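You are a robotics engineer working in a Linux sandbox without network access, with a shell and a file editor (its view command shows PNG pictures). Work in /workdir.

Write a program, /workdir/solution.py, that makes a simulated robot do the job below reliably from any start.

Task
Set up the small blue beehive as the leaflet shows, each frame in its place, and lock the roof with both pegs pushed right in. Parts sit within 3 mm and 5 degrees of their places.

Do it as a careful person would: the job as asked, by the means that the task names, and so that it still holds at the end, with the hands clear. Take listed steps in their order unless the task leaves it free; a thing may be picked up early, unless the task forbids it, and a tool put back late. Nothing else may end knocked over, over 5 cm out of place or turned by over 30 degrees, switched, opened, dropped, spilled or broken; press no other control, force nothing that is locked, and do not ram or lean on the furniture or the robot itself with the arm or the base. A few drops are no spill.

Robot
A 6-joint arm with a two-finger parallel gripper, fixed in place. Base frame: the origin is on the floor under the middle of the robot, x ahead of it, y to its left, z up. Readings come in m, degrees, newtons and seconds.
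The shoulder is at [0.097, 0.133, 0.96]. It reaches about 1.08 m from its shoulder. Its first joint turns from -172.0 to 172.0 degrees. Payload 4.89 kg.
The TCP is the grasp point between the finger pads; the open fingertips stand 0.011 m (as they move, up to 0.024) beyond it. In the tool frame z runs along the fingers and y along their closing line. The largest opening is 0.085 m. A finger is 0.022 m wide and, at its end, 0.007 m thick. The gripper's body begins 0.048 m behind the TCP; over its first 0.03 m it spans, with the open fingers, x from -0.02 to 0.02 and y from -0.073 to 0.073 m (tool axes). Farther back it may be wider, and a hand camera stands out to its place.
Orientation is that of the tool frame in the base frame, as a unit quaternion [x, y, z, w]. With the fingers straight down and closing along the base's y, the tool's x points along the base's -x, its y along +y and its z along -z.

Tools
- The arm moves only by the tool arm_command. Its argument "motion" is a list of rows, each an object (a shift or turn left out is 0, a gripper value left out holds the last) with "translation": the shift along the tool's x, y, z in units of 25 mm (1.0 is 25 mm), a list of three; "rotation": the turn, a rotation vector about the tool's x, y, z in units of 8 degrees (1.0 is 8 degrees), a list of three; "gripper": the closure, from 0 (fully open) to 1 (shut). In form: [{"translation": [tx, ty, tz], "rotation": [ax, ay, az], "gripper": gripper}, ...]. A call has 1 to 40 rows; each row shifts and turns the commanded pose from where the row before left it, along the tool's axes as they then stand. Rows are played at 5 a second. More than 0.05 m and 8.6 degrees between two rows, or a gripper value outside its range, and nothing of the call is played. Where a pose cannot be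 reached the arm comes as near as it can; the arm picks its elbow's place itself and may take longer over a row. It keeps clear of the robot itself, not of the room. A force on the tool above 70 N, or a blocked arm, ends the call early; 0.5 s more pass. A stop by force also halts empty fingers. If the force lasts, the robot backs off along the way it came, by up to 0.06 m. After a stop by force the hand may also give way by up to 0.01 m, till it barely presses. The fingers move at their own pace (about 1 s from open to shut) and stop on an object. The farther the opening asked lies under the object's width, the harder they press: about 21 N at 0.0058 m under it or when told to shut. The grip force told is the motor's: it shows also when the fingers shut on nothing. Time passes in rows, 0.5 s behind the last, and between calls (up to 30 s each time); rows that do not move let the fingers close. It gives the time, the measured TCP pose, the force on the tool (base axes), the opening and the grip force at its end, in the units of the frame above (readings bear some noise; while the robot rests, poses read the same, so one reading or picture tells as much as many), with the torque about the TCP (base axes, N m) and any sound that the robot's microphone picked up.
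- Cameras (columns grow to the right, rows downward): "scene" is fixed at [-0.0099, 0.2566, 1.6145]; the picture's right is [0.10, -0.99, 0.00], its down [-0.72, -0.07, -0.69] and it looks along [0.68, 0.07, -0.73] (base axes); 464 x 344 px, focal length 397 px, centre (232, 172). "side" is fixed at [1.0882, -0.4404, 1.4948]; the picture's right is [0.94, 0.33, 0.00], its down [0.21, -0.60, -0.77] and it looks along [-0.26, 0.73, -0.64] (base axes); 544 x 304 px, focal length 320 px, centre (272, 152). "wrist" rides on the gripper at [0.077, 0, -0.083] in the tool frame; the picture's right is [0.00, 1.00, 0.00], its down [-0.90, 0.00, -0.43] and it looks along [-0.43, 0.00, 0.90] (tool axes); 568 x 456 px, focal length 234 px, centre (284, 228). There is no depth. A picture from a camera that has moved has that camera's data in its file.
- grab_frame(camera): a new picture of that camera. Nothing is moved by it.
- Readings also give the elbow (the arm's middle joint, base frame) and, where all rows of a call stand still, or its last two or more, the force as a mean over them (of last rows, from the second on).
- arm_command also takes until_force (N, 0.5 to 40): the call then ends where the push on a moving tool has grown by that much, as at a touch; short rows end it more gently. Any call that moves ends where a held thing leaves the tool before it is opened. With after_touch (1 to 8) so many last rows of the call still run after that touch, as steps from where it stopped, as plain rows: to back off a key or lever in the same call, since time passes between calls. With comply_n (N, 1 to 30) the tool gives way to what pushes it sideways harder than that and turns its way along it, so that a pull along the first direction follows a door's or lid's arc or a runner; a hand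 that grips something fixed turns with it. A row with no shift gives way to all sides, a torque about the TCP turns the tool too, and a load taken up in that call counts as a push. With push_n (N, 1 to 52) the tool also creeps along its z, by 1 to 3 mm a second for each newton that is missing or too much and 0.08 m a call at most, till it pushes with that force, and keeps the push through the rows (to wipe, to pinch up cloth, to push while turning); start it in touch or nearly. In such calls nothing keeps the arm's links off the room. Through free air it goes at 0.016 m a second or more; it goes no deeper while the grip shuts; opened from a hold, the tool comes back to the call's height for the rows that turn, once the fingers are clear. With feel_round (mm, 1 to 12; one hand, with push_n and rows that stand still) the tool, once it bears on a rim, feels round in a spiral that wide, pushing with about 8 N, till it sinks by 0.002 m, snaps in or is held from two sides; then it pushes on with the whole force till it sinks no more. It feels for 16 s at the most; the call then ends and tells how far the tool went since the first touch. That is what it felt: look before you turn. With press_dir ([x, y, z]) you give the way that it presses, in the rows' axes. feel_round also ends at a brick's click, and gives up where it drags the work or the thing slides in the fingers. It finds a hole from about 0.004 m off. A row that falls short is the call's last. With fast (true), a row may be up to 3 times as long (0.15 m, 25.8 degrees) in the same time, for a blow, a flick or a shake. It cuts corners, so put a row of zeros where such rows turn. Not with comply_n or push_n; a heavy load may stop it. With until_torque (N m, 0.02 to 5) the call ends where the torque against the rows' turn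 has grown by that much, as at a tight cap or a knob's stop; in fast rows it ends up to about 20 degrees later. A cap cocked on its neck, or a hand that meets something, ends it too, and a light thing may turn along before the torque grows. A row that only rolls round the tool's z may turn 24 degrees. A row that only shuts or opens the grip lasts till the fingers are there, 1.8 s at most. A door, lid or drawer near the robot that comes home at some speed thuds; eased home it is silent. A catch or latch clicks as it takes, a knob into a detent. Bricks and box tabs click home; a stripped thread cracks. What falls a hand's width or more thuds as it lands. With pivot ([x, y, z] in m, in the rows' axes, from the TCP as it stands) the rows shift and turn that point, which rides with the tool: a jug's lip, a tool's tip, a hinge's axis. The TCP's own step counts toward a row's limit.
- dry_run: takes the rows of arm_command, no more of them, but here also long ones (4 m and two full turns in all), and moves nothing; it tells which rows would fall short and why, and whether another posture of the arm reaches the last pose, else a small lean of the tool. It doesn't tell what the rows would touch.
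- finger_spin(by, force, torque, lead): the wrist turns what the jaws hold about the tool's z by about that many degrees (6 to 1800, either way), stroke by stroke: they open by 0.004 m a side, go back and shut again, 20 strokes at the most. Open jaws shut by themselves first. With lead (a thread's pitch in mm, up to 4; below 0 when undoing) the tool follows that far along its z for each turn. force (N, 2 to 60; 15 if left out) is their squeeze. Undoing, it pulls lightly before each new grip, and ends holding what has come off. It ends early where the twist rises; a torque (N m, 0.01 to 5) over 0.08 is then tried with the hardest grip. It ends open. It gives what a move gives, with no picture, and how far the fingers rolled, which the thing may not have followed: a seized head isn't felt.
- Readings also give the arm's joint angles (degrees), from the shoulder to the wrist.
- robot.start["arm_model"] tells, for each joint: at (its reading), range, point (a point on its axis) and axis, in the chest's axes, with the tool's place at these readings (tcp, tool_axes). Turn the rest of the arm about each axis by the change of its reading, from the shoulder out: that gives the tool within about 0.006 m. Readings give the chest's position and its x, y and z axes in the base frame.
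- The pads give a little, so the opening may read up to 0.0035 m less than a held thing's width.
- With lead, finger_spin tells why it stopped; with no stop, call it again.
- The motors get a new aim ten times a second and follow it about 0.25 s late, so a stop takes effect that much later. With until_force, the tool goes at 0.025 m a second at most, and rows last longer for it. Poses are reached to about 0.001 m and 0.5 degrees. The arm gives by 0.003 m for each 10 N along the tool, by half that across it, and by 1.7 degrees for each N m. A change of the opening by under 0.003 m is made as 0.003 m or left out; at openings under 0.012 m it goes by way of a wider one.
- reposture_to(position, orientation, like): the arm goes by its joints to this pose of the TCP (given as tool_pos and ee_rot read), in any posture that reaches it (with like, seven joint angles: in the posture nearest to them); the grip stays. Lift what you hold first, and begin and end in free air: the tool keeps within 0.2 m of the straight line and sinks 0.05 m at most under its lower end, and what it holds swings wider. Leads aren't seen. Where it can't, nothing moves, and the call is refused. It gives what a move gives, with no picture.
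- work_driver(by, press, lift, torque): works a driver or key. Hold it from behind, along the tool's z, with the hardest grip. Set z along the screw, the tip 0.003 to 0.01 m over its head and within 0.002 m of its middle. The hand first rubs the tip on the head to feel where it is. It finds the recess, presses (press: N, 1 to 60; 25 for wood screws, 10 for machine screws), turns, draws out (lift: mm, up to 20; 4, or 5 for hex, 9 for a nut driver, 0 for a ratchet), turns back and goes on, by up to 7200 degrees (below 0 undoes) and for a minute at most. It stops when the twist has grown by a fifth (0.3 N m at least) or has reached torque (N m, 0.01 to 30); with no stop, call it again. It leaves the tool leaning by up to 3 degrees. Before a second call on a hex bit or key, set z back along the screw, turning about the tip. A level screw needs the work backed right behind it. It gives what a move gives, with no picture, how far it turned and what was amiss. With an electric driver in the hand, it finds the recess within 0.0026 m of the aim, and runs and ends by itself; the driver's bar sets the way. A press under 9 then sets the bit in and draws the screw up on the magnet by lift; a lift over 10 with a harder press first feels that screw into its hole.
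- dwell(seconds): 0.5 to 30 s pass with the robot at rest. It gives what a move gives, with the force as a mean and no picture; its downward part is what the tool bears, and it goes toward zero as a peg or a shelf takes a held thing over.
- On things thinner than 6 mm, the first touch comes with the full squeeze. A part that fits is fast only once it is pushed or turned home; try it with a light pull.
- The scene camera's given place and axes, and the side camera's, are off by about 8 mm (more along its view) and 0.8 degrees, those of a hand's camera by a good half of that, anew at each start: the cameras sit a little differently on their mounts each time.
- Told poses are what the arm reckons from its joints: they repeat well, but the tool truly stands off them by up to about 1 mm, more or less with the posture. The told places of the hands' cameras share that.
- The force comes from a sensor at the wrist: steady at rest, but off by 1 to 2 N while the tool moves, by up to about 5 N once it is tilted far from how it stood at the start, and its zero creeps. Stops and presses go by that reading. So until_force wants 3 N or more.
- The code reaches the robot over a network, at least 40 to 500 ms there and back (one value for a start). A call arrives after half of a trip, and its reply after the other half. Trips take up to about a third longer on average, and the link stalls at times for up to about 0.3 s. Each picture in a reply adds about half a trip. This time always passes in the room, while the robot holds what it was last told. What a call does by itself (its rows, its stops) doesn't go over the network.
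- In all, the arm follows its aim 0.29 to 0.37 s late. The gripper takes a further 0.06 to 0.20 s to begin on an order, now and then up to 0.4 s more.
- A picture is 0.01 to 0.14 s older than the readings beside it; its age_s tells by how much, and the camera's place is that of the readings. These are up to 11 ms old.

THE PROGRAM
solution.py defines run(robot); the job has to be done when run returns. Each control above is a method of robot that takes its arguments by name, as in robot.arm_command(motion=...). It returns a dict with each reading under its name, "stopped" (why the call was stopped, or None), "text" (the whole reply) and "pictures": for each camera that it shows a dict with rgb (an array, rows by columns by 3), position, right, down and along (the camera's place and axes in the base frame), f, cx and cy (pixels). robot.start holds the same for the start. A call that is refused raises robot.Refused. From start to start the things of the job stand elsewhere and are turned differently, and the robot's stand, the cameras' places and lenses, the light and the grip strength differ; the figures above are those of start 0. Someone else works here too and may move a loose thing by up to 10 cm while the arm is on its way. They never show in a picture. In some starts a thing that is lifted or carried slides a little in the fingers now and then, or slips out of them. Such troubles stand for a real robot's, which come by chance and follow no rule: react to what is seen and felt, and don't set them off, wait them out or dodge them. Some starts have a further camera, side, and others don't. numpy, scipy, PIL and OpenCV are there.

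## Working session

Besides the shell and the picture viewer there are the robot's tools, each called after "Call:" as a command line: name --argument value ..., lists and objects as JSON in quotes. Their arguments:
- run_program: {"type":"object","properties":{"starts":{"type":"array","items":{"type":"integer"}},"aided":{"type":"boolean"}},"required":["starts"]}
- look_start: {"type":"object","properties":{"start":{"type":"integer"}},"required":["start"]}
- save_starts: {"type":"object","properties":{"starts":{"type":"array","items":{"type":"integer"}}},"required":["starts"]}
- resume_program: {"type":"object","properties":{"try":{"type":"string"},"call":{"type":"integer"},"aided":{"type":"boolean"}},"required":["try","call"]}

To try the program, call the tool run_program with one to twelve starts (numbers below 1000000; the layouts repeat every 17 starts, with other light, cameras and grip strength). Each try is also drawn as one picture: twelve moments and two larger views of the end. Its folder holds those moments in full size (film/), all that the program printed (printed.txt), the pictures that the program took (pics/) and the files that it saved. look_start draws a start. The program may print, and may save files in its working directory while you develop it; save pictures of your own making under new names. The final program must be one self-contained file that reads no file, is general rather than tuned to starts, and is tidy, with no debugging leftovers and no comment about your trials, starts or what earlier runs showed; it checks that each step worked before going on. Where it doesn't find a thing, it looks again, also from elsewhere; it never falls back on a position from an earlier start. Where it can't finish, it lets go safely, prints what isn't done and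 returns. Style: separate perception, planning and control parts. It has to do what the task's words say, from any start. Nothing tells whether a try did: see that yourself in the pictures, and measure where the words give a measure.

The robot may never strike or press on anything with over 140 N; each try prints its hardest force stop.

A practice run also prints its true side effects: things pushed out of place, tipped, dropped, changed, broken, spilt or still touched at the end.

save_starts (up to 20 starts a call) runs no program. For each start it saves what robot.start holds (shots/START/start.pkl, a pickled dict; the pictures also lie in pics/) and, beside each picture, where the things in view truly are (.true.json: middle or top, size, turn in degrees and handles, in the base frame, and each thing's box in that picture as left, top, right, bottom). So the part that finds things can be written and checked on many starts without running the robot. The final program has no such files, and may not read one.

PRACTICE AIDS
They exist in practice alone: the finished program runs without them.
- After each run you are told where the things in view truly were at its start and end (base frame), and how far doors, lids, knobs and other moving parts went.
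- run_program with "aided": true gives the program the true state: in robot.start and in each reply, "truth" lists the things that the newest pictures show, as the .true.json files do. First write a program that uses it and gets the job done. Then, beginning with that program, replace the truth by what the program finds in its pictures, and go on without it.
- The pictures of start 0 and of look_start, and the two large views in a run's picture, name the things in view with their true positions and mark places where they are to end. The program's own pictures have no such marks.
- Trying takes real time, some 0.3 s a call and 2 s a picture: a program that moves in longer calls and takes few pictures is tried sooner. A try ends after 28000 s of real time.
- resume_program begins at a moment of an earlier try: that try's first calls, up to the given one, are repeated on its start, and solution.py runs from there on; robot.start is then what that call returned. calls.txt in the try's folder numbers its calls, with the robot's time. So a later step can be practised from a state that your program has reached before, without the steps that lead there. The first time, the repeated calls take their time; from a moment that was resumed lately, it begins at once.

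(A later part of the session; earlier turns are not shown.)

```bash
cd /workdir; cat src/a_geometry.py src/b_shapes.py
```

```text
"""Sets up the small beehive as its leaflet shows and locks the roof with two pegs.

Parts of the program:
  geometry    poses and convex solids
  shapes      the measures of the kit's parts and of the hand
  perception  finds the parts in pictures and fits their shapes to the edges seen
  planning    reach, clearance, and the choice of grips and viewpoints
  control     arm and gripper moves, each checked against the readings
  job         the leaflet's steps, in their order

Lengths are in metres, angles in degrees, and poses are 4 x 4 matrices.
"""
import functools
import itertools

import cv2
import numpy as np
from scipy.optimize import least_squares
from scipy.spatial import ConvexHull, cKDTree
from scipy.spatial.transform import Rotation

# ======================================================================================
# Geometry
# ======================================================================================

MM = 0.001
X, Y, Z = np.eye(3)


def unit(v):
    v = np.asarray(v, float)
    return v / np.maximum(np.linalg.norm(v, axis=-1, keepdims=True), 1e-12)


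def pose(position=(0, 0, 0), rotation=None):
    out = np.eye(4)
    out[:3, 3] = position
    if rotation is not None:
        out[:3, :3] = rotation
    return out


def shift(x=0.0, y=0.0, z=0.0):
    return pose((x, y, z))


def turn(axis, degrees):
    return pose(rotation=Rotation.from_rotvec(np.radians(degrees) * np.asarray(axis, float)).as_matrix())


def flat_pose(x, y, z, yaw):
    return shift(x, y, z) @ turn(Z, yaw)


def inverse(t):
    return pose(-t[:3, :3].T @ t[:3, 3], t[:3, :3].T)


def apply(t, points):
    return np.asarray(points, float) @ t[:3, :3].T + t[:3, 3]


def twist(six):
    """The pose for a shift (m) and a rotation vector (radians)."""
    return pose(six[:3], Rotation.from_rotvec(six[3:]).as_matrix())


def untwist(t):
    return np.concatenate([t[:3, 3], Rotation.from_matrix(t[:3, :3]).as_rotvec()])


def yaw_of(t):
    return np.degrees(np.arctan2(t[1, 0], t[0, 0]))


def wrap(degrees):
    return (degrees + 180.0) % 360.0 - 180.0


def gap(a, b):
    """Distance and angle between two poses."""
    d = untwist(inverse(a) @ b)
    return np.linalg.norm(d[:3]), np.degrees(np.linalg.norm(d[3:]))


def blend(a, b, share):
    """The pose a share of the way from a to b, by a straight shift and an even turn."""
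    spin = Rotation.from_matrix(a[:3, :3].T @ b[:3, :3]).as_rotvec()
    return pose(a[:3, 3] + share * (b[:3, 3] - a[:3, 3]),
                a[:3, :3] @ Rotation.from_rotvec(share * spin).as_matrix())


def tool_pose(reply):
    return pose(reply["tool_pos"], Rotation.from_quat(reply["ee_rot"]).as_matrix())


def camera_pose(picture):
    u, _, vt = np.linalg.svd(np.column_stack([picture["right"], picture["down"], picture["along"]]))
    return pose(picture["position"], u @ vt)


class Solid:
    """A convex body, kept as its corners and as the planes that bound it."""

    def __init__(self, corners):
        self.corners = np.asarray(corners, float)
        hull = ConvexHull(self.corners)
        self.planes = hull.equations[np.unique(np.round(hull.equations, 6), axis=0, return_index=True)[1]]
        self.triangles = self.corners[hull.simplices]
        self.low, self.middle, self.high = self.corners.min(0), self.corners.mean(0), self.corners.max(0)
        self.radius = np.linalg.norm(self.corners - self.middle, axis=1).max()

    def hides(self, eye, points, margin):
        """Which of the points lie behind the solid, grown by the margin, as seen from the eye."""
        start = self.planes[:, :3] @ eye + self.planes[:, 3] - margin
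        rate = (points - eye) @ self.planes[:, :3].T
        rate[np.abs(rate) < 1e-12] = 1e-12
        cross = -start / rate
        enter = np.where(rate < 0, cross, 0.0).max(1)
        leave = np.where(rate > 0, cross, 1.0).min(1)
        return np.maximum(enter, 0.0) < np.minimum(leave, 1.0)

    def distance(self, points):
        """A lower bound of each point's distance from the solid; below zero inside it."""
        planes = (self.planes[:, :3] @ points.T + self.planes[:, 3:]).max(0)
        beyond = np.maximum(np.maximum(self.low - points, points - self.high), 0)
        return np.where(planes > 0, np.maximum(planes, np.sqrt(np.einsum("ij,ij->i", beyond, beyond))), planes)

    def surface(self, spacing):
        """The corners, and points all over the faces about this far apart."""
        points = [self.corners]
        for a, b, c in self.triangles:
            count = int(np.ceil(2 * np.linalg.norm([a - b, b - c, c - a], axis=1).max() / spacing))
            i, j = np.triu_indices(count + 1)
            points.append(a + np.outer(i / count, b - a) + np.outer(1 - j / count, c - a))
        points = np.vstack(points)
        cells = np.unique(np.floor(points / spacing).astype(int), axis=0, return_index=True)[1]
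        return points[np.union1d(cells, np.arange(len(self.corners)))]


def box(xs, ys, zs):
    """A solid box from its limits in millimetres."""
    return Solid(MM * np.array(list(itertools.product(xs, ys, zs)), float))


class Shape:
    """A rigid part as the camera meets it: points along its edges and the solids that hide things.

    All measures are given in millimetres, in the part's own frame.
    """

    CONVEX, CONCAVE, SMOOTH = range(3)

    def __init__(self, spacing):
        self.spacing = spacing
        self.solids = []
        self.rows = []
        self.tags = []

    def edge(self, a, b, normal, other, kind=CONVEX, tag=""):
        """A straight edge between the faces with these two outward normals."""
        a, b = np.array(a, float), np.array(b, float)
        length = np.linalg.norm(b - a)
        count = max(1, int(round(length / self.spacing)))
        for share in (np.arange(count) + 0.5) / count:
            self.rows.append([*(MM * (a + share * (b - a))), *unit(b - a), *unit(normal), *unit(other),
                              kind, len(self.tags)])
        self.tags.append(tag)

    def outline(self, corners, normal, tag=""):
        """The closed outline of a mark or a hole on a face."""
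        for a, b in zip(corners, np.roll(corners, -1, 0)):
            self.edge(a, b, normal, normal, tag=tag)

    def ring(self, centre, axis, radius, solid_side=False, tag=""):
        """A round edge on the face that the axis stands on."""
        axis = np.array(axis, float)
        u = unit(np.cross(axis, X if abs(axis[0]) < 0.9 else Y))
        v = np.cross(axis, u)
        count = max(24, int(2 * np.pi * radius / self.spacing))
        for angle in np.arange(count) * 2 * np.pi / count:
            out = np.cos(angle) * u + np.sin(angle) * v
            self.rows.append([*(MM * (np.array(centre) + radius * out)), *np.cross(axis, out), *axis,
                              *(out if solid_side else axis), self.CONVEX, len(self.tags)])
        self.tags.append(tag)

    def block(self, xs, ys, zs, skip=(), tag="", inset=0.0):
        """A box with its edges, but for those of the faces named in skip, such as "-z".

        The inset is the radius of rounded edges; they are then taken at the middle of the rounding.
        """
        limits = np.array([xs, ys, zs], float)
        self.solids.append(box(*(limits + 0.3 * inset * np.array([1, -1]))))
        for along in range(3):
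            i, j = (along + 1) % 3, (along + 2) % 3
            for si, sj in itertools.product((0, 1), repeat=2):
                if "-+"[si] + "xyz"[i] in skip or "-+"[sj] + "xyz"[j] in skip:
                    continue
                ni, nj = np.eye(3)[i] * (2 * si - 1), np.eye(3)[j] * (2 * sj - 1)
                ends = np.zeros((2, 3))
                ends[:, along] = limits[along] + inset * np.array([1, -1])
                ends[:, i], ends[:, j] = limits[i, si], limits[j, sj]
                self.edge(*(ends - 0.3 * inset * (ni + nj)), ni, nj, tag=tag)

    def rod(self, a, b, radius, ends, tag=""):
        """A cylinder from a to b with its contours; ends gives the radius of each end's round edge, if it shows."""
        a, b = np.array(a, float), np.array(b, float)
        axis = unit(b - a)
        u = unit(np.cross(axis, X if abs(axis[0]) < 0.9 else Y))
        v = np.cross(axis, u)

        def out(angle):
            return np.cos(angle) * u + np.sin(angle) * v

        step = 2 * np.pi / 36
        for angle in np.arange(36) * step:
            self.edge(a + radius * out(angle), b + radius * out(angle),
                      out(angle - step / 2), out(angle + step / 2), self.SMOOTH, tag)
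        for end, sign, end_radius in zip((a, b), (-1, 1), ends):
            if end_radius:
                self.ring(end, sign * axis, end_radius, True, tag)
        self.solids.append(Solid([MM * (end + radius * out(angle)) for end in (a, b)
                                  for angle in np.arange(12) * np.pi / 6]))

    def finish(self):
        table = np.array(self.rows).reshape(-1, 14)
        self.points, self.tangents, self.normals, self.others = np.split(table[:, :12], 4, axis=1)
        self.kinds, self.edges = table[:, 12].astype(int), table[:, 13].astype(int)
        self.point_tags = np.array(self.tags)[self.edges]
        self.corners = np.vstack([solid.corners for solid in self.solids])
        self.middle = (self.corners.min(0) + self.corners.max(0)) / 2
        self.top = np.array([*self.middle[:2], self.corners[:, 2].max()])
        self.radius = np.linalg.norm(self.corners - self.middle, axis=1).max()
        return self

    def only(self, *tags):
        """The same part with only the edges that bear these tags."""
        part = Shape(self.spacing)
        part.solids, part.tags = self.solids, self.tags
        part.rows = [row for row in self.rows if self.tags[row[-1]] in tags]
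        return part.finish()

    def surface(self):
        return np.vstack([solid.surface(2.5 * self.spacing * MM) for solid in self.solids])

    def facing(self, eye):
        """Which edge points are turned towards an eye given in the part's frame."""
        sight = unit(eye - self.points)
        one = np.einsum("ij,ij->i", sight, self.normals)
        two = np.einsum("ij,ij->i", sight, self.others)
        return np.select([self.kinds == self.CONVEX, self.kinds == self.CONCAVE],
                         [np.maximum(one, two) > 0.05, np.minimum(one, two) > 0.05], one * two <= 0)


def hidden(eye, points, bodies, margin=-0.25 * MM):
    """Which points are hidden from the eye by any of the bodies, each a list of solids with a pose."""
    out = np.zeros(len(points), bool)
    if len(points) == 0:
        return out
    for solids, at in bodies:
        back = inverse(at)
        local_eye, local = apply(back, eye), apply(back, points)
        rays = unit(local - local_eye)
        for solid in solids:
            to_middle = solid.middle - local_eye
            near = ~out & (to_middle @ to_middle - (rays @ to_middle) ** 2 < (solid.radius + abs(margin)) ** 2)
            if near.any():
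                out[near] = solid.hides(local_eye, local[near], margin)
    return out
# ======================================================================================
# Shapes
# ======================================================================================

def rectangle(x, y, z, middle=0.0):
    return np.array([(middle - x, -y, z), (middle + x, -y, z), (middle + x, y, z), (middle - x, y, z)], float)


def hive_shape():
    """Origin under the middle of the rim; x to the right and y to the back, as seen from the entrance."""
    shape = Shape(3)
    for side in (-1, 1):
        shape.solids += [box((side * 90, side * 102), (-67, 67), (12, 116)),
                         box((-102, 102), (side * 61, side * 67), (12, 116)),
                         box((-102, 102), (side * 55, side * 67), (12, 98))]
        shape.edge((-102, side * 67, 116), (102, side * 67, 116), Z, side * Y, tag="rim")
        shape.edge((side * 102, -67, 116), (side * 102, 67, 116), Z, side * X, tag="rim")
        shape.edge((-90, side * 61, 116), (90, side * 61, 116), Z, -side * Y, tag="inside")
        shape.edge((side * 90, -61, 116), (side * 90, 61, 116), Z, -side * X, tag="inside")
        shape.edge((-82, side * 55, 98), (82, side * 55, 98), Z, -side * Y, tag="inside")
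        for end in (-1, 1):
            shape.edge((side * 102, end * 67, 12), (side * 102, end * 67, 116), side * X, end * Y, tag="corner")
            for x in (12, 24, 48, 60):
                shape.edge((side * x, end * 55, 98), (side * x, end * 55, 103), -end * Y, -end * Y, tag="inside")
        shape.edge((side * 33, -67, 12), (side * 102, -67, 12), -Y, Z, Shape.CONCAVE, "foot")
        shape.ring((side * 54, -67, 86), -Y, 4.5, tag="hole")
        shape.solids += [box((side * 25.3, side * 32), (-80, -67), (12, 40)),
                         box((side * 19, side * 32), (-80, -77), (12, 40))]
        shape.edge((side * 32, -80, 12), (side * 32, -80, 39.5), -Y, side * X, tag="guide")
        shape.edge((side * 19, -80, 12), (side * 19, -80, 39.5), -Y, -side * X, tag="guide")
        shape.edge((side * 32, -80, 40), (side * 32, -67, 40), Z, side * X, tag="guide")
        shape.edge((side * 19, -80, 12), (side * 32, -80, 12), -Y, Z, Shape.CONCAVE, "guide")
        shape.block(sorted((side * 102, side * 118)), (-50, 50), (56, 68), skip=("+-"[side > 0] + "x",), tag="wood")
    shape.block((-102, 102), (-100, 67), (0, 12), skip=("+y", "-z"), tag="wood")
    return shape.finish()


def frame_shape(kind):
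    """Origin in the middle of the top; y along the top bar."""
    shape = Shape(3)
    if kind == "feeder":
        shape.block((-11, 11), (-60, 60), (-12, 0), skip=("-z",), tag="bar")
        shape.block((-11, 11), (-48, 48), (-85, -12), skip=("+z",), tag="body")
        shape.outline(rectangle(8, 45, -1), Z, "mark")
    else:
        shape.block((-11, 11), (-60, 60), (-12, 0), tag="bar")
        shape.block((-9, 9), (-48, 48), (-85, -12), skip=("+z",), tag="body")
    if kind == "honey":
        shape.outline(rectangle(7, 35, 0), Z, "mark")
    return shape.finish()


def rack_shape():
    """The rack that the frames come in. Origin under its middle; x along the row of frames."""
    shape = Shape(4)
    for side in (-1, 1):
        shape.block((-115, 115), sorted((side * 55, side * 67)), (0, 85), skip=("-z",))
        shape.solids.append(box((-75, 75), (side * 55, side * 67), (85, 90)))
    return shape.finish()


def board_shape():
    """The board that the kit is laid out on. Origin in the middle of its top."""
    shape = Shape(8)
    shape.block((-420, 420), (-165, 165), (-12, 0), skip=("-z",))
    return shape.finish()


def gate_shape():
    shape = Shape(2)
    shape.block((-24, 24), (-4, 4), (0, 52), tag="plate")
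    for side, x in itertools.product((-1, 1), (-11, 0, 11)):
        shape.outline(np.array([(x + dx, 4 * side, z) for dx, z in ((-3, 2), (3, 2), (3, 10), (-3, 10))]), side * Y)
    return shape.finish()


def holder_shape():
    """The stand that the gate comes in, in the gate's frame. It also has a socket for the queen cage."""
    shape = Shape(3)
    shape.block((-29, 71), (-26, 26), (0, 22), skip=("-z", "+x"))
    shape.block((71, 106), (-26, 26), (0, 40), skip=("-z",))
    shape.outline(rectangle(6, 16.2, 40, 89), Z, "socket")
    return shape.finish()


def crown_shape():
    shape = Shape(2.5)
    shape.block((-102, 102), (-67, 67), (5, 11), skip=("-z",), tag="board")
    shape.outline(rectangle(6, 16, 11, -18), Z, "slot")
    shape.ring((72, 0, 11), Z, 10.5, tag="hole")
    shape.rod((23, 0, 17.5), (23, 0, 28.5), 10, (9.7, 9.7), "knob")
    shape.solids += [box((17, 29), (-6, 6), (11, 18)), box((-89, 89), (-60, 60), (0, 5))]
    return shape.finish()


def cork_shape():
    shape = Shape(2)
    shape.rod((0, 0, 9), (0, 0, 23), 14, (13.8, 13), "head")
    shape.rod((0, 0, 0), (0, 0, 9), 9.3, (8.5, None), "stub")
    return shape.finish()


def cage_shape():
    shape = Shape(2)
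    shape.block((-8, 8), (-18, 18), (40, 54), tag="head", inset=0.8)
    shape.block((-5, 5), (-15, 15), (0, 40), skip=("+z",), tag="body")
    return shape.finish()


def peg_shape():
    """Origin on the axis, where the pin leaves the head; y along the pin."""
    shape = Shape(1.5)
    shape.block((-8, 8), (-24, 0), (-8, 8), tag="head", inset=1.5)
    shape.rod((0, 0, 0), (0, 18, 0), 3.7, (None, None), "pin")
    shape.ring((0, 21, 0), Y, 2, True, "pin")
    shape.solids.append(box((-2, 2), (18, 21), (-2, 2)))
    return shape.finish()


def roof_shape():
    shape = Shape(4)
    shape.block((-110, 110), (-75, 75), (0, 78), skip=("+z",), tag="wall")
    shape.solids.append(Solid(MM * np.array([(x, y, z) for x in (-114, 114)
                                             for y, z in ((-81, 78), (81, 78), (0, 100))])))
    for side in (-1, 1):
        slope = (0, side * 22, 81)
        shape.edge((-114, side * 81, 78), (114, side * 81, 78), slope, -Z, tag="top")
        for end in (-1, 1):
            shape.edge((end * 114, side * 81, 78), (end * 114, 0, 100), slope, end * X, tag="top")
        shape.ring((side * 54, -75, 11), -Y, 4.5, tag="front")
    shape.ring((0, -75, 50), -Y, 18, tag="front")
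    shape.block((-50, 50), (-8, 8), (98, 118), tag="handle", inset=1.5)
    return shape.finish()


WIDEST = 0.085


def fingertip(opening):
    """How far the fingertips stand beyond the TCP."""
    return -0.0329 + np.sqrt(0.0571 ** 2 - (opening / 2 - 0.006) ** 2)


@functools.cache
def hand_solids(millimetres):
    """The gripper at an opening, in the tool frame: pad, bracket and two links for each finger, then the palm."""
    half, tip = millimetres / 2, fingertip(millimetres * MM) / MM
    solids = []
    for side in (-1, 1):
        for corners in (
                [(11, half, tip), (11, half + 7, tip), (11, half, tip - 38), (11, half + 7, tip - 38)],
                [(7.5, half + 7, tip - 5), (7.5, half + 14, tip - 7), (7.5, half + 7, tip - 45), (7.5, half + 15, tip - 45)],
                [(20, half + 2, tip - 46), (20, half + 7, tip - 41), (20, half + 14, tip - 45), (20, 5, -80), (20, 20, -84)],
                [(14, half + 7, tip - 45), (14, half + 25, tip - 44), (14, half + 31, tip - 52), (14, 20, -88),
                 (14, 56 + 0.4 * half, -88)]):
            solids.append(Solid(MM * np.array([(sign * x, side * y, z) for x, y, z in corners for sign in (-1, 1)])))
    return solids + [box((-30, 30), (-22, 22), (-90, -62))]
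```

```bash
cd /workdir; cat src/c_vision.py
```

```text
# ======================================================================================
# Perception: pictures, and shapes fitted to their edges
# ======================================================================================

DIRECTIONS = 12


class View:
    """One picture with its camera. A hand camera's view also knows the tool's pose and opening."""

    def __init__(self, picture, tool=None, opening=None):
        self.rgb = np.ascontiguousarray(picture["rgb"][..., :3]).astype(np.uint8)
        self.height, self.width = self.rgb.shape[:2]
        self.focal = float(picture["f"])
        self.centre = np.array([picture["cx"], picture["cy"]], float) - 0.5
        self.told = self.camera = camera_pose(picture)
        self.tool, self.opening = tool, opening
        red, green, blue = np.moveaxis(self.rgb.astype(np.float32), 2, 0)
        channels = np.dstack([(red + green + blue) / 3, 1.1 * (red - green), 0.9 * ((red + green) / 2 - blue)])
        self.signal = cv2.GaussianBlur(channels, (0, 0), 0.7)
        self.edge_maps = {}

    @property
    def eye(self):
        return self.camera[:3, 3]

    def project(self, points):
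        """Pixels of points in the base frame, and whether each lies inside the picture."""
        local = apply(inverse(self.camera), points)
        pixels = self.centre + self.focal * local[..., :2] / np.maximum(local[..., 2:], 1e-3)
        inside = ((local[..., 2] > 0.01) & (pixels >= 3).all(-1)
                  & (pixels[..., 0] <= self.width - 4) & (pixels[..., 1] <= self.height - 4))
        return pixels, inside

    def on_level(self, pixels, height):
        """Where the rays through these pixels meet a level plane."""
        flat = (np.asarray(pixels, float) - self.centre) / self.focal
        rays = np.concatenate([flat, np.ones_like(flat[..., :1])], -1) @ self.camera[:3, :3].T
        return self.eye + rays * ((height - self.eye[2]) / np.minimum(rays[..., 2:], -1e-3))

    def open_sight(self):
        """A picture that is 1 where the room shows, and 0 at its own border and where the hand is in the way."""
        mask = np.zeros((self.height, self.width), np.uint8)
        mask[3:-3, 3:-3] = 1
        for solid in hand_solids(round(self.opening / MM)) if self.tool is not None else ():
            cv2.fillConvexPoly(mask, cv2.convexHull(np.rint(self.project(apply(self.tool, solid.corners))[0])
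                                                    .astype(np.int32)), 0)
        return cv2.erode(mask, np.ones((7, 7), np.uint8)).astype(np.float32)

    def sees(self, points, bodies=()):
        """Which points are in the picture, with neither the hand nor one of the bodies before them."""
        seen = self.project(points)[1]
        if self.tool is not None:
            seen[seen] = ~hidden(self.eye, points[seen], [(hand_solids(round(self.opening / MM)), self.tool)], 1 * MM)
        seen[seen] = ~hidden(self.eye, points[seen], bodies)
        return seen

    def edge_map(self, slack):
        if slack not in self.edge_maps:
            self.edge_maps[slack] = edge_layers(edge_field(self.signal), slack)
        return self.edge_maps[slack]


def edge_field(signal):
    """The edges in a picture as complex numbers: the size tells how clear one is, the angle is twice its normal's.

    Only thin, well aligned edges count, so that wood grain and soft shadows do not.
    """
    fine = signal - cv2.GaussianBlur(signal, (0, 0), 3.0)
    dx, dy = cv2.Sobel(fine, -1, 1, 0, scale=0.25), cv2.Sobel(fine, -1, 0, 1, scale=0.25)
    real, imaginary = (cv2.GaussianBlur(cv2.transform(part, np.ones((1, 3))), (0, 0), 1.0)
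                       for part in (dx * dx - dy * dy, 2 * dx * dy))
    energy = np.hypot(real, imaginary)
    floor = 2.0 * np.sqrt(np.median(energy[::3, ::3])) + 0.02 * cv2.blur(signal[..., 0], (5, 5)) + 0.5
    return (real + 1j * imaginary) / (energy + floor ** 2)


def edge_layers(field, slack):
    """For each of a fan of directions, how clear an edge of that direction runs within some pixels of each pixel."""
    clear = np.abs(field) + 1e-6
    disc = cv2.getStructuringElement(cv2.MORPH_ELLIPSE, (2 * slack + 1, 2 * slack + 1))
    layers = []
    for angle in np.arange(DIRECTIONS) * 2 * np.pi / DIRECTIONS:
        aligned = 0.5 + (field.real * float(np.cos(angle)) + field.imag * float(np.sin(angle))) / (2 * clear)
        layer = (255 * clear * np.square(np.square(aligned))).astype(np.uint8)
        layers.append(cv2.GaussianBlur(cv2.dilate(layer, disc), (0, 0), 0.5 + 0.5 * slack) if slack else layer)
    return np.stack(layers)


def layer_of(normals):
    return np.rint(np.arctan2(normals[:, 1], normals[:, 0]) * DIRECTIONS / np.pi).astype(int) % DIRECTIONS


def sample(image, pixels):
    """The image's values at these pixels, interpolated."""
    flat = np.asarray(pixels, np.float32).reshape(-1, 2)
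    padded = np.zeros((-(-max(len(flat), 1) // 512) * 512, 2), np.float32)
    padded[:len(flat)] = flat
    values = cv2.remap(image, padded.reshape(-1, 512, 2), None, cv2.INTER_LINEAR, borderMode=cv2.BORDER_REPLICATE)
    return values.reshape(len(padded), -1)[:len(flat)].reshape(np.shape(pixels)[:-1] + image.shape[2:])


def edge_points(view, shape, at, bodies=()):
    """The shape's edge points that the view shows: their numbers, pixels and normals in the picture."""
    index = np.flatnonzero(shape.facing(apply(inverse(at), view.eye)))
    index = index[view.sees(apply(at, shape.points[index]), [(shape.solids, at), *bodies])]
    pixels = view.project(apply(at, shape.points[index]))[0]
    ahead = view.project(apply(at, shape.points[index] + 0.2 * MM * shape.tangents[index]))[0]
    along = unit(ahead - pixels)
    return index, pixels, np.column_stack([-along[:, 1], along[:, 0]])


def crowded(pixels, normals, edges):
    """Points that have another edge running so close beside them that the two would blur into one."""
    out = np.zeros(len(pixels), bool)
    if len(pixels) > 1:
        i, j = cKDTree(pixels).query_pairs(4.0, output_type="ndarray").T
        apart = np.abs(np.einsum("ij,ij->i", pixels[i] - pixels[j], normals[i]))
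        close = ((edges[i] != edges[j]) & (np.abs(np.einsum("ij,ij->i", normals[i], normals[j])) > 0.95)
                 & (apart > 0.6) & (apart < 2.5))
        out[i[close]] = out[j[close]] = True
    return out


def nearest_edges(view, pixels, normals, edges, reach):
    """For each point, how far along its normal the picture's edge lies, and how clear that edge is (0 to 1)."""
    steps = np.arange(-np.ceil(reach) - 1.5, np.ceil(reach) + 1.75, 0.5)
    along = np.column_stack([normals[:, 1], -normals[:, 0]])
    line = pixels[:, None] + steps[None, :, None] * normals[:, None]
    profile = sum(sample(view.signal, line + side * along[:, None]) for side in (-1.0, 0.0, 1.0)) / 3
    slope = profile[:, 4:] - profile[:, :-4]
    pooled, count = slope.copy(), np.ones(len(pixels))
    joined = (edges[1:] == edges[:-1]) & (np.linalg.norm(np.diff(pixels, axis=0), axis=1) < 12)
    pooled[1:][joined] += slope[:-1][joined]
    pooled[:-1][joined] += slope[1:][joined]
    count[1:] += joined
    count[:-1] += joined
    strength = np.linalg.norm(pooled, axis=2) / count[:, None]
    before, here, after = strength[:, :-2], strength[:, 1:-1], strength[:, 2:]
    offsets = steps[3:-3] + 0.25 * (before - after) / np.minimum(before - 2 * here + after, -1e-6)
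    floor = 4.0 + 0.04 * profile[:, :, 0].mean(1, keepdims=True)
    clear = here ** 2 / (here ** 2 + floor ** 2)
    peaks = (here >= before) & (here > after)
    merit = np.where(peaks, clear * np.sqrt(here) * np.exp(-0.5 * (offsets / (0.7 * reach)) ** 2), 0.0)
    best = (np.arange(len(pixels)), merit.argmax(1))
    found = merit[best] > 0
    return np.where(found, offsets[best], 0.0), np.where(found, clear[best], 0.0)


def motion_terms(view, points, normals):
    """How the points (base frame) move along their normals in the picture, per metre of shift in the base frame."""
    local = apply(inverse(view.camera), points)
    scale = view.focal / local[:, 2:]
    inward = -np.einsum("ij,ij->i", normals, local[:, :2])[:, None] / local[:, 2:]
    return scale * np.hstack([normals, inward]) @ view.camera[:3, :3].T


def twist_terms(frame, points, terms):
    """The same for a twist of the points in the given frame's own axes."""
    local_terms = terms @ frame[:3, :3]
    return np.hstack([local_terms, np.cross(apply(inverse(frame), points), local_terms)])


def freedom(shifts, turns):
    """How far a pose may be off along (mm) and about (degrees) its own three axes."""
    return np.concatenate([MM * np.broadcast_to(shifts, 3), np.radians(np.broadcast_to(turns, 3))]) + 1e-7


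STANDING = freedom((30, 30, 0.4), (0.1, 0.1, 20))
MOUNT_FREEDOM = freedom(5, 0.6)
POSTURE_FREEDOM = freedom(0.3, 0.04)


class Fit:
    """A fitted pose. Support is the share of the edge points in view that found their edge."""

    def __init__(self, at, support, count, spread):
        self.at, self.support, self.count, self.spread = at, support, count, spread
        self.evidence = (support - 0.5) * count

    def good(self, support=0.5, count=20):
        return self.support >= support and self.count >= count


def fit(shape, views, at, free=STANDING, reaches=(4, 3, 2, 1.5, 1.5), bodies=(), frame=None, mount=None):
    """Moves the shape until its edges lie on those in the views.

    `free` tells how far it may move in the axes of `frame` (if not given, a level frame at its middle).
    If `mount` is given, a correction of the hand camera's told place, that is fitted too, and both are returned.
    """
    frame = pose(apply(at, shape.middle)) if frame is None else frame
    in_frame, moved = inverse(frame) @ at, np.eye(4)
    size = 6 if mount is None else 12 + 6 * len(views)
    spreads = free if mount is None else np.concatenate([free, MOUNT_FREEDOM] + [POSTURE_FREEDOM] * len(views))
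    postures = np.zeros((len(views), 6))
    result = Fit(at, 0.0, 0, free)
    for reach in reaches:
        rows, misses, weights = [], [], []
        for k, view in enumerate(views):
            if mount is not None:
                view.camera = view.told @ mount @ twist(postures[k])
            index, pixels, normals = edge_points(view, shape, at, bodies)
            if len(index) < 3:
                continue
            edges = shape.edges[index]
            miss, clear = nearest_edges(view, pixels, normals, edges, reach)
            points = apply(at, shape.points[index])
            terms = motion_terms(view, points, normals)
            row = np.zeros((len(index), size))
            row[:, :6] = twist_terms(frame @ moved, points, terms)
            if mount is not None:
                row[:, 6:12] = row[:, 12 + 6 * k:18 + 6 * k] = -twist_terms(view.camera, points, terms)
            rows.append(row)
            misses.append(miss)
            weights.append(np.column_stack([clear, np.where(crowded(pixels, normals, edges), 0.2, 1.0)
                                            / np.sqrt(np.bincount(edges)[edges])]))
        if not rows:
            break
        rows, misses, (clear, share) = np.vstack(rows), np.concatenate(misses), np.vstack(weights).T
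        state = untwist(moved)
        if mount is not None:
            state = np.concatenate([state, untwist(mount), postures.ravel()])
        step, left = np.zeros(size), misses
        for scale in np.geomspace(reach, max(0.3 * reach, 0.45), 4):
            weight = clear * share / (1 + (left / scale) ** 2) ** 2 / 0.4 ** 2
            normal = rows.T @ (rows * weight[:, None]) + np.diag(spreads ** -2.0)
            step = np.linalg.solve(normal, rows.T @ (weight * misses) - state / spreads ** 2)
            left = misses - rows @ step
        moved = moved @ twist(step[:6])
        at = frame @ moved @ in_frame
        if mount is not None:
            mount = mount @ twist(step[6:12])
            postures += step[12:].reshape(-1, 6)
        result = Fit(at, float(np.mean((clear > 0.4) & (np.abs(left) < 1.0))), len(left),
                     np.sqrt(np.diag(np.linalg.inv(normal))[:6]))
    if mount is None:
        return result
    for view in views:
        view.camera = view.told @ mount
    return result, mount


def check(shape, views, at, bodies=()):
    """How well the views bear out a pose as it is."""
    return fit(shape, views, at, freedom(0.3, 0.1), (2,), bodies)


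def edge_scores(shape, views, at, offsets, slack, bodies=(), most=160):
    """How well the shape's edges, as seen at one pose, match the views when moved to each of many poses near it."""
    total, count = np.zeros(len(offsets)), 0
    for view in views:
        index, _, normals = edge_points(view, shape, at, bodies)
        if len(index) < 8:
            continue
        keep = np.linspace(0, len(index) - 1, min(most, len(index))).astype(int)
        layer = layer_of(normals[keep])
        moved = inverse(view.camera) @ at @ offsets
        local = np.einsum("kij,nj->kni", moved[:, :3, :3], shape.points[index[keep]]) + moved[:, None, :3, 3]
        pixels = np.rint(view.centre + view.focal * local[..., :2] / np.maximum(local[..., 2:], 1e-3)).astype(int)
        values = view.edge_map(slack)[layer, np.clip(pixels[..., 1], 0, view.height - 1),
                                      np.clip(pixels[..., 0], 0, view.width - 1)]
        total += values.mean(1) * len(index) / 255
        count += len(index)
    return total / max(count, 1)


def offset_grid(xs=(0,), ys=(0,), zs=(0,), turns=(0,), axis=Z):
    """All poses made of these shifts (mm) and turns (degrees) about one axis."""
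    shifts = MM * np.array(list(itertools.product(xs, ys, zs)), float)
    grid = np.repeat(np.array([turn(axis, angle) for angle in turns]), len(shifts), 0)
    grid[:, :3, 3] = np.tile(shifts, (len(turns), 1))
    return grid


def span(limit, step):
    return step * np.arange(-int(limit / step), int(limit / step) + 1)


def best_fit(shape, views, at, frame, grid, slack, free, bodies=(), tries=3):
    """Tries the shape at each move of a grid, given in a frame's axes, then fits the best matches and keeps the best."""
    in_frame = inverse(frame) @ at
    offsets = inverse(in_frame) @ grid @ in_frame
    scores = edge_scores(shape, views, at, offsets, slack, bodies)
    pixel = min(np.linalg.norm(view.eye - apply(at, shape.middle)) / view.focal for view in views)
    marks = shape.points[::max(1, len(shape.points) // 12)]
    places = np.einsum("kij,nj->kni", offsets[:, :3, :3], marks) + offsets[:, None, :3, 3]
    fits = []
    while len(fits) < tries and scores.max() >= 0:
        best = scores.argmax()
        fits.append(fit(shape, views, at @ offsets[best], free, (slack + 2.5, 3, 2, 1.5, 1.5), bodies,
                        frame @ grid[best]))
        scores[np.linalg.norm(places - places[best], axis=2).max(1) < (2 * slack + 2) * pixel] = -1
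    return max(fits, key=lambda found: found.support)


def settle(shape, views, at, shift_mm, turn_degrees, free=STANDING, bodies=(), tries=3):
    """Searches round the rough pose of a part that rests on something level, and fits it there."""
    frame = pose(apply(at, shape.middle))
    pixel = min(np.linalg.norm(view.eye - frame[:3, 3]) / view.focal for view in views) / MM
    step = max(1.5 * pixel, shift_mm / 10)
    radius = np.linalg.norm((apply(at, shape.points) - frame[:3, 3])[:, :2], axis=1).max() / MM
    turn_step = min(8.0, max(np.degrees(1.5 * step / radius), turn_degrees / 10))
    grid = offset_grid(span(shift_mm, step), span(shift_mm, step), turns=span(turn_degrees, turn_step))
    return best_fit(shape, views, at, frame, grid, int(np.clip(round(0.5 * step / pixel), 1, 4)), free, bodies, tries)
```

```bash
cd /workdir; cat src/d_detect.py
```

```text
# ======================================================================================
# Perception: finding parts
# ======================================================================================

def ramp(values, low, high):
    return np.clip((values - low) / (high - low), 0, 1)


class Colours:
    """How much each pixel of a picture looks like each of the kit's colours, from 0 to 1."""

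    def __init__(self, rgb, valid):
        red, green, blue = np.moveaxis(rgb.astype(np.float32), -1, 0)
        total = red + green + blue + 30
        self.valid = valid
        self.redder, self.yellower = 100 * (red - green) / total, 100 * (green - blue) / total
        self.light = total / (np.percentile(total[valid], 65) if valid.any() else 1.0)

    def like(self, colour):
        redder, yellower, light = self.redder, self.yellower, self.light
        return self.valid * {
            "blue": lambda: ramp(redder + yellower, 0, -5),
            "red": lambda: ramp(redder - yellower, 10, 18) * ramp(redder, 20, 27),
            "green": lambda: ramp(redder, 0, -5) * ramp(yellower, 3, 8),
            "yellow": lambda: ramp(yellower - redder, 1, 6) * ramp(yellower, 11, 15) * ramp(redder, -2, 3),
            "pink": lambda: ramp(redder, 4, 8) * ramp(yellower, 4, 1.5) * ramp(light, 0.5, 0.8),
            "grey": lambda: ramp(np.hypot(redder, yellower), 7, 4) * ramp(light, 0.4, 0.6),
            "wood": lambda: ramp(redder, 2, 5) * ramp(redder, 24, 18) * ramp(yellower, 3, 6) * ramp(light, 0.6, 0.85),
            "brown": lambda: ramp(redder, 2, 6) * ramp(redder, 28, 22) * ramp(light, 0.95, 0.7),
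            "dark": lambda: ramp(light, 0.8, 0.5)}[colour]()


class Chart:
    """A level rectangle of the room, drawn from the views as seen from straight above."""

    def __init__(self, views, frame, size, cell):
        self.frame, self.cell = frame, cell
        self.counts = np.rint(np.asarray(size) / cell).astype(int)
        xs, ys = (cell * (np.arange(count) - count / 2) for count in self.counts)
        points = apply(frame, np.dstack([*np.meshgrid(xs, ys), np.zeros(self.counts[::-1])]))
        self.cover = np.zeros(self.counts[::-1], np.float32)
        rgb = np.zeros((*self.cover.shape, 3), np.float32)
        field = np.zeros(self.cover.shape, np.complex64)
        for view in views:
            pixels = view.project(points)[0].astype(np.float32)
            steep = (view.eye[2] - frame[2, 3]) / np.linalg.norm(points - view.eye, axis=2)
            weight = (cv2.remap(view.open_sight, pixels, None, cv2.INTER_NEAREST) * np.maximum(steep, 0) ** 3
                      * (steep > 0.45)).astype(np.float32)
            if weight.any():
                left, top, width, height = cv2.boundingRect((weight > 0).astype(np.uint8))
                part = np.s_[top:top + height, left:left + width]
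                signal, seen = (cv2.remap(image, pixels[part], None, cv2.INTER_LINEAR, borderMode=cv2.BORDER_REPLICATE)
                                for image in (view.signal, view.rgb))
                field[part] += weight[part] * edge_field(signal)
                rgb[part] += weight[part][..., None] * seen
                self.cover += weight
        self.colours = Colours(rgb / np.maximum(self.cover, 1e-3)[..., None], self.cover > 0)
        self.layers = edge_layers(field / np.maximum(self.cover, 1e-3), 1)

    def total(self, images, offsets):
        """The mean of the images, each moved back by its offset in the chart's plane."""
        cells = np.rint(offsets[:, :2] / self.cell).astype(int)
        rows, columns = self.cover.shape
        total = np.zeros((rows, columns), np.uint16)
        for image, (x, y) in zip(images, cells):
            if abs(x) < columns and abs(y) < rows:
                total[max(-y, 0):rows - max(y, 0), max(-x, 0):columns - max(x, 0)] += \
                    image[max(y, 0):rows + min(y, 0), max(x, 0):columns + min(x, 0)]
        return total * np.float32(1 / 255 / len(cells))

    def matches(self, face, count):
        """The best places for a part's top face in the chart, each as a score and a pose of the part."""
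        likeness = {colour: (255 * self.colours.like(colour)).astype(np.uint8) for colour in face.colours}
        step = min(12.0, np.degrees(2.5 * self.cell / face.radius))
        yaws = np.linspace(0, face.period, int(face.period / step) + 1, endpoint=False)
        best, best_yaw = np.zeros_like(self.cover), np.zeros_like(self.cover)
        for yaw in yaws:
            turned = turn(Z, yaw)
            score = np.sqrt(np.multiply(*(
                self.total([self.layers[k] for k in layer_of(apply(turned, normals))], apply(turned, points))
                for points, normals in face.sides)))
            for colour, points in face.colours.items():
                score *= 0.15 + 0.85 * self.total([likeness[colour]] * len(points), apply(turned, points))
            best_yaw[score > best] = yaw
            np.maximum(best, score, out=best)
        found = []
        for _ in range(count):
            row, column = np.unravel_index(best.argmax(), best.shape)
            place = self.cell * (np.array([column, row]) - self.counts / 2)
            found.append((float(best[row, column]),
                          self.frame @ flat_pose(*place, 0, best_yaw[row, column]) @ face.to_part))
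            cv2.circle(best, (int(column), int(row)), int(14 * MM / self.cell), 0, -1)
        return found


class Face:
    """The top face by which a resting part is found: points on its outline, and points that have known colours.

    `rest` is the part's pose over the ground, `centre` the middle of the face (mm, in the part's frame), and the
    outline repeats after a turn by `period`. Edges along and across count apart, so that stripes do not match.
    """

    def __init__(self, shape, rest, centre, period, tags=None, **colours):
        middle = apply(rest, MM * np.array(centre, float))
        self.shape, self.height, self.period = shape, middle[2], period
        self.to_part = pose(-middle) @ rest
        self.colours = {colour: MM * np.array([(x, y, 0) for x, y in spots]) for colour, spots in colours.items()}
        points = apply(self.to_part, shape.points)
        normals = np.cross(shape.tangents @ rest[:3, :3].T, Z)
        on_face = ((np.abs(points[:, 2]) < 4 * MM) & (np.linalg.norm(normals, axis=1) > 0.95)
                   & (shape.kinds == Shape.CONVEX) & np.isin(shape.point_tags, tags or shape.tags))
        self.radius = np.linalg.norm(points[on_face], axis=1).max()
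        self.sides = []
        for across in (False, True):
            chosen = np.flatnonzero(on_face & ((np.abs(normals[:, 0]) > np.abs(normals[:, 1])) == across))
            chosen = chosen[np.linspace(0, len(chosen) - 1, min(len(chosen), 20)).astype(int)]
            self.sides.append((points[chosen] * (1, 1, 0), normals[chosen]))


def resting(shape, rotation):
    """The pose of a part that lies on the ground, turned this way."""
    return shift(z=-apply(rotation, shape.corners)[:, 2].min()) @ rotation


def lattice(xs, ys):
    return list(itertools.product(xs, ys))


HIVE, BOARD, RACK, HOLDER = hive_shape(), board_shape(), rack_shape(), holder_shape()
SHAPES = {"roof": roof_shape(), "crown board": crown_shape(), "feeder": frame_shape("feeder"),
          "honey frame": frame_shape("honey"), "wax frame": frame_shape("wax"), "gate": gate_shape(),
          "queen cage": cage_shape(), "cork": cork_shape(), "peg": peg_shape()}
COUNTS = dict.fromkeys(SHAPES, 1) | {"honey frame": 2, "wax frame": 2, "peg": 2}


def top_faces(kind):
    """The faces that a part of this kind shows from above as it stands or lies."""
    shape, upright, racked = SHAPES[kind], np.eye(4), shift(z=97 * MM)
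    face = functools.partial(Face, shape)
    if kind == "roof":
        return [face(upright, (0, 0, 118), 180, ["handle"], brown=lattice((-40, -20, 0, 20, 40), (0,)),
                     grey=lattice((-60, 0, 60), (-35, 35)))]
    if kind == "crown board":
        return [face(upright, (0, 0, 11), 360, dark=[(-18, -9), (-18, 9), (69, 0), (75, 0)])]
    if kind == "feeder":
        return [face(racked, (0, 0, 0), 180, green=lattice((-9, 9), (-50, 0, 50)))]
    if kind == "honey frame":
        return [face(racked, (0, 0, 0), 180, red=lattice((-3, 3), (-28, 0, 28)))]
    if kind == "wax frame":
        return [face(racked, (0, 0, 0), 180, wood=lattice((-4, 4), (-52, -25, 0, 25, 52)))]
    if kind == "gate":
        return [Face(shape.only("plate"), upright, (0, 0, 52), 180, yellow=lattice((-18, -6, 6, 18), (0,)))]
    if kind == "queen cage":
        return [face(upright, (0, 0, 54), 180, pink=lattice((-4, 4), (-12, 0, 12))),
                face(resting(shape, turn(Y, 86)), (-5, 0, 27), 180, pink=lattice((-23, 0, 23), (-12, 12)))]
    if kind == "cork":
        return [face(upright, (0, 0, 23), 1, ["head"], wood=lattice((-6, 6), (-6, 6)))]
    return [face(shift(z=8 * MM), (0, -12, 8), 180, ["head"], brown=lattice((-4, 4), (-8, 0, 8)))]


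FACES = {kind: top_faces(kind) for kind in SHAPES}


def nearest_views(views, point, count):
    """The views that show a point best."""
    showing = [view for view in views if view.sees(point[None])[0]]
    return sorted(showing, key=lambda view: np.linalg.norm(view.eye - point))[:count]


def overlaps(shape, at, bodies):
    """Whether a part at this pose would stand inside one of the bodies."""
    points = apply(at, shape.surface)
    inside = np.zeros(len(points), bool)
    for solids, place in bodies:
        local = apply(inverse(place), points)
        for solid in solids:
            inside |= solid.distance(local) < -1.5 * MM
    return inside.mean() > 0.03 or any(solids is shape.solids and np.linalg.norm(
        apply(place, shape.middle) - apply(at, shape.middle)) < 12 * MM for solids, place in bodies)


def borne(point, bodies):
    """Whether something lies right under a point."""
    return any(solid.distance(apply(inverse(at), [point - 3 * MM * Z]))[0] < 0
               for solids, at in bodies for solid in solids)


def find(kind, views, area, size, levels, bodies, count):
    """Poses of up to `count` parts of a kind that rest on one of the levels of an area, clear of the known bodies."""
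    shape, matches = SHAPES[kind], []
    for face, level in itertools.product(FACES[kind], levels):
        chart = Chart(views, area @ shift(z=level + face.height), size, 1.5 * MM)
        for score, at in chart.matches(face, count + 4):
            top = at @ inverse(face.to_part)
            if score > 0.26 and borne(top[:3, 3] - face.height * Z, bodies) and not overlaps(shape, at, bodies):
                matches.append((score, top, face))
    fits = []
    for score, top, face in sorted(matches, key=lambda match: -match[0])[:count + 3]:
        near = nearest_views(views, top[:3, 3], 4)
        for angle in (0, 180)[:2 if face.period == 180 else 1] if near else ():
            found = settle(face.shape, near, top @ turn(Z, angle) @ face.to_part, 3, 6, bodies=bodies, tries=1)
            if found.good(max(0.45, 0.85 - score), 50):
                fits.append((score + found.support * found.count / (found.count + 30), found.at))
    poses = []
    for _, at in sorted(fits, key=lambda pair: -pair[0]):
        if len(poses) < count and not overlaps(shape, at, [(shape.solids, other) for other in poses]):
            poses.append(at)
    return poses


# ======================================================================================
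# Perception: the hive, and the hand camera's true place
# ======================================================================================

HIVE_BOX, HIVE_FRONT = HIVE.only("rim", "inside", "corner"), HIVE.only("guide", "hole")
RIM = Face(HIVE, np.eye(4), (0, 0, 116), 180, ["rim", "inside"],
           blue=lattice((-96, 96), (-50, 0, 50)) + lattice((-60, 0, 60), (-64, 64)))
LEVEL = freedom(30, (0.02, 0.02, 10))


def spot_hive(view, ceiling):
    """Rough poses of the hive in a picture of the room, best first: blue patches whose top fits the rim."""
    mask = (Colours(cv2.blur(view.rgb, (3, 3)), view.open_sight > 0).like("blue") > 0.8).astype(np.uint8)
    mask = cv2.morphologyEx(mask, cv2.MORPH_CLOSE, np.ones((5, 5), np.uint8))
    _, _, stats, middles = cv2.connectedComponentsWithStats(mask)
    areas = stats[:, cv2.CC_STAT_AREA]
    found = []
    for patch in 1 + np.argsort(-areas[1:])[:6]:
        matches = []
        for height in np.arange(ceiling - 0.4, ceiling, 0.025):
            point = view.on_level(middles[patch], height)
            size = np.sqrt(areas[patch]) * np.linalg.norm(point - view.eye) / view.focal
            if 0.08 < size < 0.3 and np.hypot(*point[:2]) < 1.15:
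                matches += Chart([view], pose(point), (0.42, 0.42), 3 * MM).matches(RIM, 1)
        found += sorted(matches, key=lambda match: -match[0])[:1]
    return [at for score, at in sorted(found, key=lambda match: -match[0]) if score > 0.27]


def sight_hive(view, rough):
    """The pose of the hive's box from one view from above, turned as the rough pose is."""
    matches = []
    for rise in span(0.09, 0.01):
        matches += Chart([view], rough @ shift(z=RIM.height + rise), (0.44, 0.38), 2 * MM).matches(RIM, 1)
    fits = [fit(HIVE_BOX, [view], at @ turn(Z, 0 if at[:3, 0] @ rough[:3, 0] > 0 else 180), LEVEL, (6, 5, 4, 3, 2, 1.5))
            for _, at in sorted(matches, key=lambda match: -match[0])[:3]]
    return max(fits, key=lambda found: found.support)


def face_entrance(views, at):
    """The hive's pose or its half turn, whichever has the entrance where the views show it."""
    return max((at, at @ turn(Z, 180)), key=lambda turned: check(HIVE_FRONT, views, turned).evidence)


def calibrate(views, at):
    """Finds the hive's pose and the hand camera's true place together, from views taken all round the hive."""
    marks = MM * rectangle(102, 67, 116)
    search = offset_grid(span(12, 1.5), span(12, 1.5), span(12, 3), span(1, 1))
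    state, sightings = np.zeros(12), []

    def misses(values):
        apart = [apply(told @ twist(values[:6]) @ seen, marks) - apply(at @ twist(values[6:]), marks)
                 for told, seen in sightings]
        return np.concatenate([np.ravel(apart) / MM, values / np.concatenate([MOUNT_FREEDOM, LEVEL])])

    for view in views:
        view.camera, expected = view.told @ twist(state[:6]), at @ twist(state[6:])
        best = search[edge_scores(HIVE_BOX, [view], expected, search, 1).argmax()]
        found = fit(HIVE_BOX, [view], expected @ best, freedom(5, 1), (4, 3, 2, 1.5, 1.5))
        if found.good(0.6):
            sightings.append((view.told, inverse(view.camera) @ found.at))
            state = least_squares(misses, state, loss="soft_l1", x_scale=0.01).x
    found, mount = fit(HIVE_BOX, views, at @ twist(state[6:]), LEVEL, (3, 3, 2), mount=twist(state[:6]))
    return fit(HIVE, views, face_entrance(views, found.at), LEVEL, (2, 1.5, 1.5), mount=mount)


# ======================================================================================
# Perception: what stands where
# ======================================================================================

STEADY = freedom((1.2, 1.2, 0.35), (0.05, 0.05, 1.2))
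SEATED = freedom(0.6, 0.6)
RESTING = freedom((30, 30, 0.8), (0.1, 0.1, 20))
TILTED = freedom((30, 30, 6), (5, 5, 20))
FIRM = freedom((0.25, 0.15, 0.25), (0.1, 0.25, 0.15))
SLIDES = [(0.92, freedom((0.4, 0.2, 4), (0.3, 1, 0.4)), offset_grid(zs=span(9, 1.5) + 6)),
          (0.8, freedom((0.4, 0.2, 4), (0.3, 4, 0.4)), offset_grid(zs=span(12, 1.5) + 3, turns=span(20, 2.5), axis=Y)),
          (0.7, freedom((3, 0.4, 6), (1.5, 8, 2)),
           offset_grid(span(12, 1.5), zs=span(12, 1.5) + 3, turns=span(20, 2.5), axis=Y))]
TWISTS = [(0.8, freedom((1, 0.4, 4), (1, 3, 10)), offset_grid(zs=span(6, 1.5) + 3, turns=span(30, 1)))]
TABLE_TOP = -12 * MM
TABLE = [box((-900, 900), (-500, 900), (-100, -12))]
LEAFLET = [box((-900, 900), (255, 900), (-12, 275))]
ROOF_FRONT = SHAPES["roof"].only("front")


class Thing:
    """A part of the kit, or a stand. While it sits in another thing or in the hand, it moves with that."""

    def __init__(self, kind, shape, at):
        self.kind, self.shape = kind, shape
        self.base, self.local = None, at

    @property
    def at(self):
        return self.local if self.base is None else self.base.at @ self.local

    @at.setter
    def at(self, at):
        self.local = at if self.base is None else inverse(self.base.at) @ at

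    @property
    def middle(self):
        return apply(self.at, self.shape.middle)

    def attach(self, base):
        at, self.base = self.at, base
        self.at = at


def apart(shape, one, other):
    """How far a part moves at most between two poses."""
    return np.linalg.norm(apply(one, shape.corners) - apply(other, shape.corners), axis=1).max()


def levelled(at):
    return flat_pose(*at[:3, 3], yaw_of(at))


class Scene:
    """What is known to stand on the table. `bench` is the frame of the hive as it was first found."""

    def __init__(self, hive):
        self.hive = Thing("hive", HIVE, hive)
        self.bench = hive
        self.things = [self.hive]

    def bodies(self, *without):
        return [(TABLE, self.bench), (LEAFLET, self.bench)] + [
            (thing.shape.solids, thing.at) for thing in self.things if thing not in without]

    def occluders(self, *without):
        return self.bodies(*without)[2:]

    def blanket(self, height):
        """A body that covers the whole table up to a height, for ways that must clear things not yet seen."""
        return [box((-900, 900), (-500, 900), (-100, height / MM))], self.bench

    def parts(self, kind):
        return [thing for thing in self.things if thing.kind == kind]

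    def missing(self):
        return [kind for kind, count in COUNTS.items() if len(self.parts(kind)) < count]

    def add_board(self, views):
        found = settle(BOARD, views, self.bench @ shift(y=-55 * MM), 40, 4, bodies=self.occluders())
        self.things.append(Thing("board", BOARD, found.at))

    def add_parts(self, views, middle, size):
        """Looks for every missing part in an area of the table, and for the stands that new parts stand in."""
        area = self.bench @ shift(*apply(inverse(self.bench), middle)[:2])
        for kind in self.missing():
            for at in find(kind, views, area, size, (0.0, TABLE_TOP), self.bodies()[:1] + self.occluders(),
                           COUNTS[kind] - len(self.parts(kind))):
                self.things.append(Thing(kind, SHAPES[kind], at))
        for frame in self.parts("feeder")[:0 if self.parts("rack") else 1]:
            self.add_stand("rack", RACK, views, [frame.at @ shift(x * MM, 0, -97 * MM) for x in span(92, 46)])
        for gate in self.parts("gate")[:0 if self.parts("holder") else 1]:
            self.add_stand("holder", HOLDER, views, [gate.at, gate.at @ turn(Z, 180)])

    def add_stand(self, kind, shape, views, guesses):
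        near = nearest_views(views, guesses[0][:3, 3] + 0.05 * Z, 4) or views
        found = max((settle(shape, near, at, 4, 2, bodies=self.occluders(), tries=1) for at in guesses),
                    key=lambda found: found.support)
        self.things.append(Thing(kind, shape, found.at))

    def gone(self, thing, view):
        """Whether the view shows clearly that a thing is no longer where it was."""
        found = fit(thing.shape, [view], thing.at, STEADY, (4, 3, 2), self.occluders(thing))
        return (found.count >= max(50, len(thing.shape.points) / 6) and found.support < 0.3
                and unit(view.eye - thing.middle)[2] > 0.6)

    def track(self, thing, views):
        """Fits a resting thing near where it was last seen. Tells whether it is there; None if it is out of sight."""
        bodies = self.occluders(thing)
        at = levelled(thing.at) if thing is self.hive else thing.at
        found = fit(thing.shape, views, at, STEADY, bodies=bodies)
        if found.count < (120 if thing is self.hive else 25):
            return None
        if found.support < 0.72:
            moved = settle(thing.shape, views, at, 8, 8, RESTING, bodies)
            found = moved if moved.good(found.support + 0.1, 40) else found
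        if found.support < 0.65 and thing is not self.hive:
            tilted = fit(thing.shape, views, found.at, TILTED, (6, 5, 4, 3, 2, 1.5, 1.5), bodies)
            found = tilted if tilted.good(found.support + 0.15, 40) else found
        if found.good(0.5):
            thing.at = found.at
        return found.good(0.5)

    def track_placed(self, thing, views, guesses):
        """Fits a part that was let go, and may not have gone all the way in. Tells whether it was seen."""
        bodies = self.occluders(thing)
        found = fit(thing.shape, views, guesses[0], SEATED, bodies=bodies)
        if found.support < 0.9:
            other = max((fit(thing.shape, views, guess, TILTED, (8, 6, 5, 4, 3, 2, 1.5, 1.5), bodies)
                         for guess in guesses), key=lambda other: other.support)
            found = other if other.support > found.support + 0.12 else found
        if found.good(0.55):
            thing.at = found.at
        return found.good(0.55)

    def track_held(self, thing, view, gripped):
        """Fits the part in the hand, given its pose there so far. Gives that pose, or a new one if it has slid."""
        side = view.tool[:3, 1]
        ahead = unit(np.cross(side, -Z))
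        pads = pose(apply(view.tool, (0, 0, fingertip(view.opening) - 6 * MM)),
                    np.column_stack([ahead, side, np.cross(ahead, side)]))
        at, bodies = view.tool @ gripped, self.occluders(thing)
        firm = found = fit(thing.shape, [view], at, FIRM, bodies=bodies, frame=pads)
        for enough, free, grid in SLIDES + TWISTS * (thing.kind == "crown board"):
            if found.support < enough:
                slid = best_fit(thing.shape, [view], at, pads, grid, 2, free, bodies)
                better = slid.good(found.support + 0.1) and apart(thing.shape, found.at, slid.at) > 1.3 * MM
                found = slid if better else found
        if not found.good(0.5):
            return gripped
        thing.at = found.at
        return gripped if found is firm else thing.local
```

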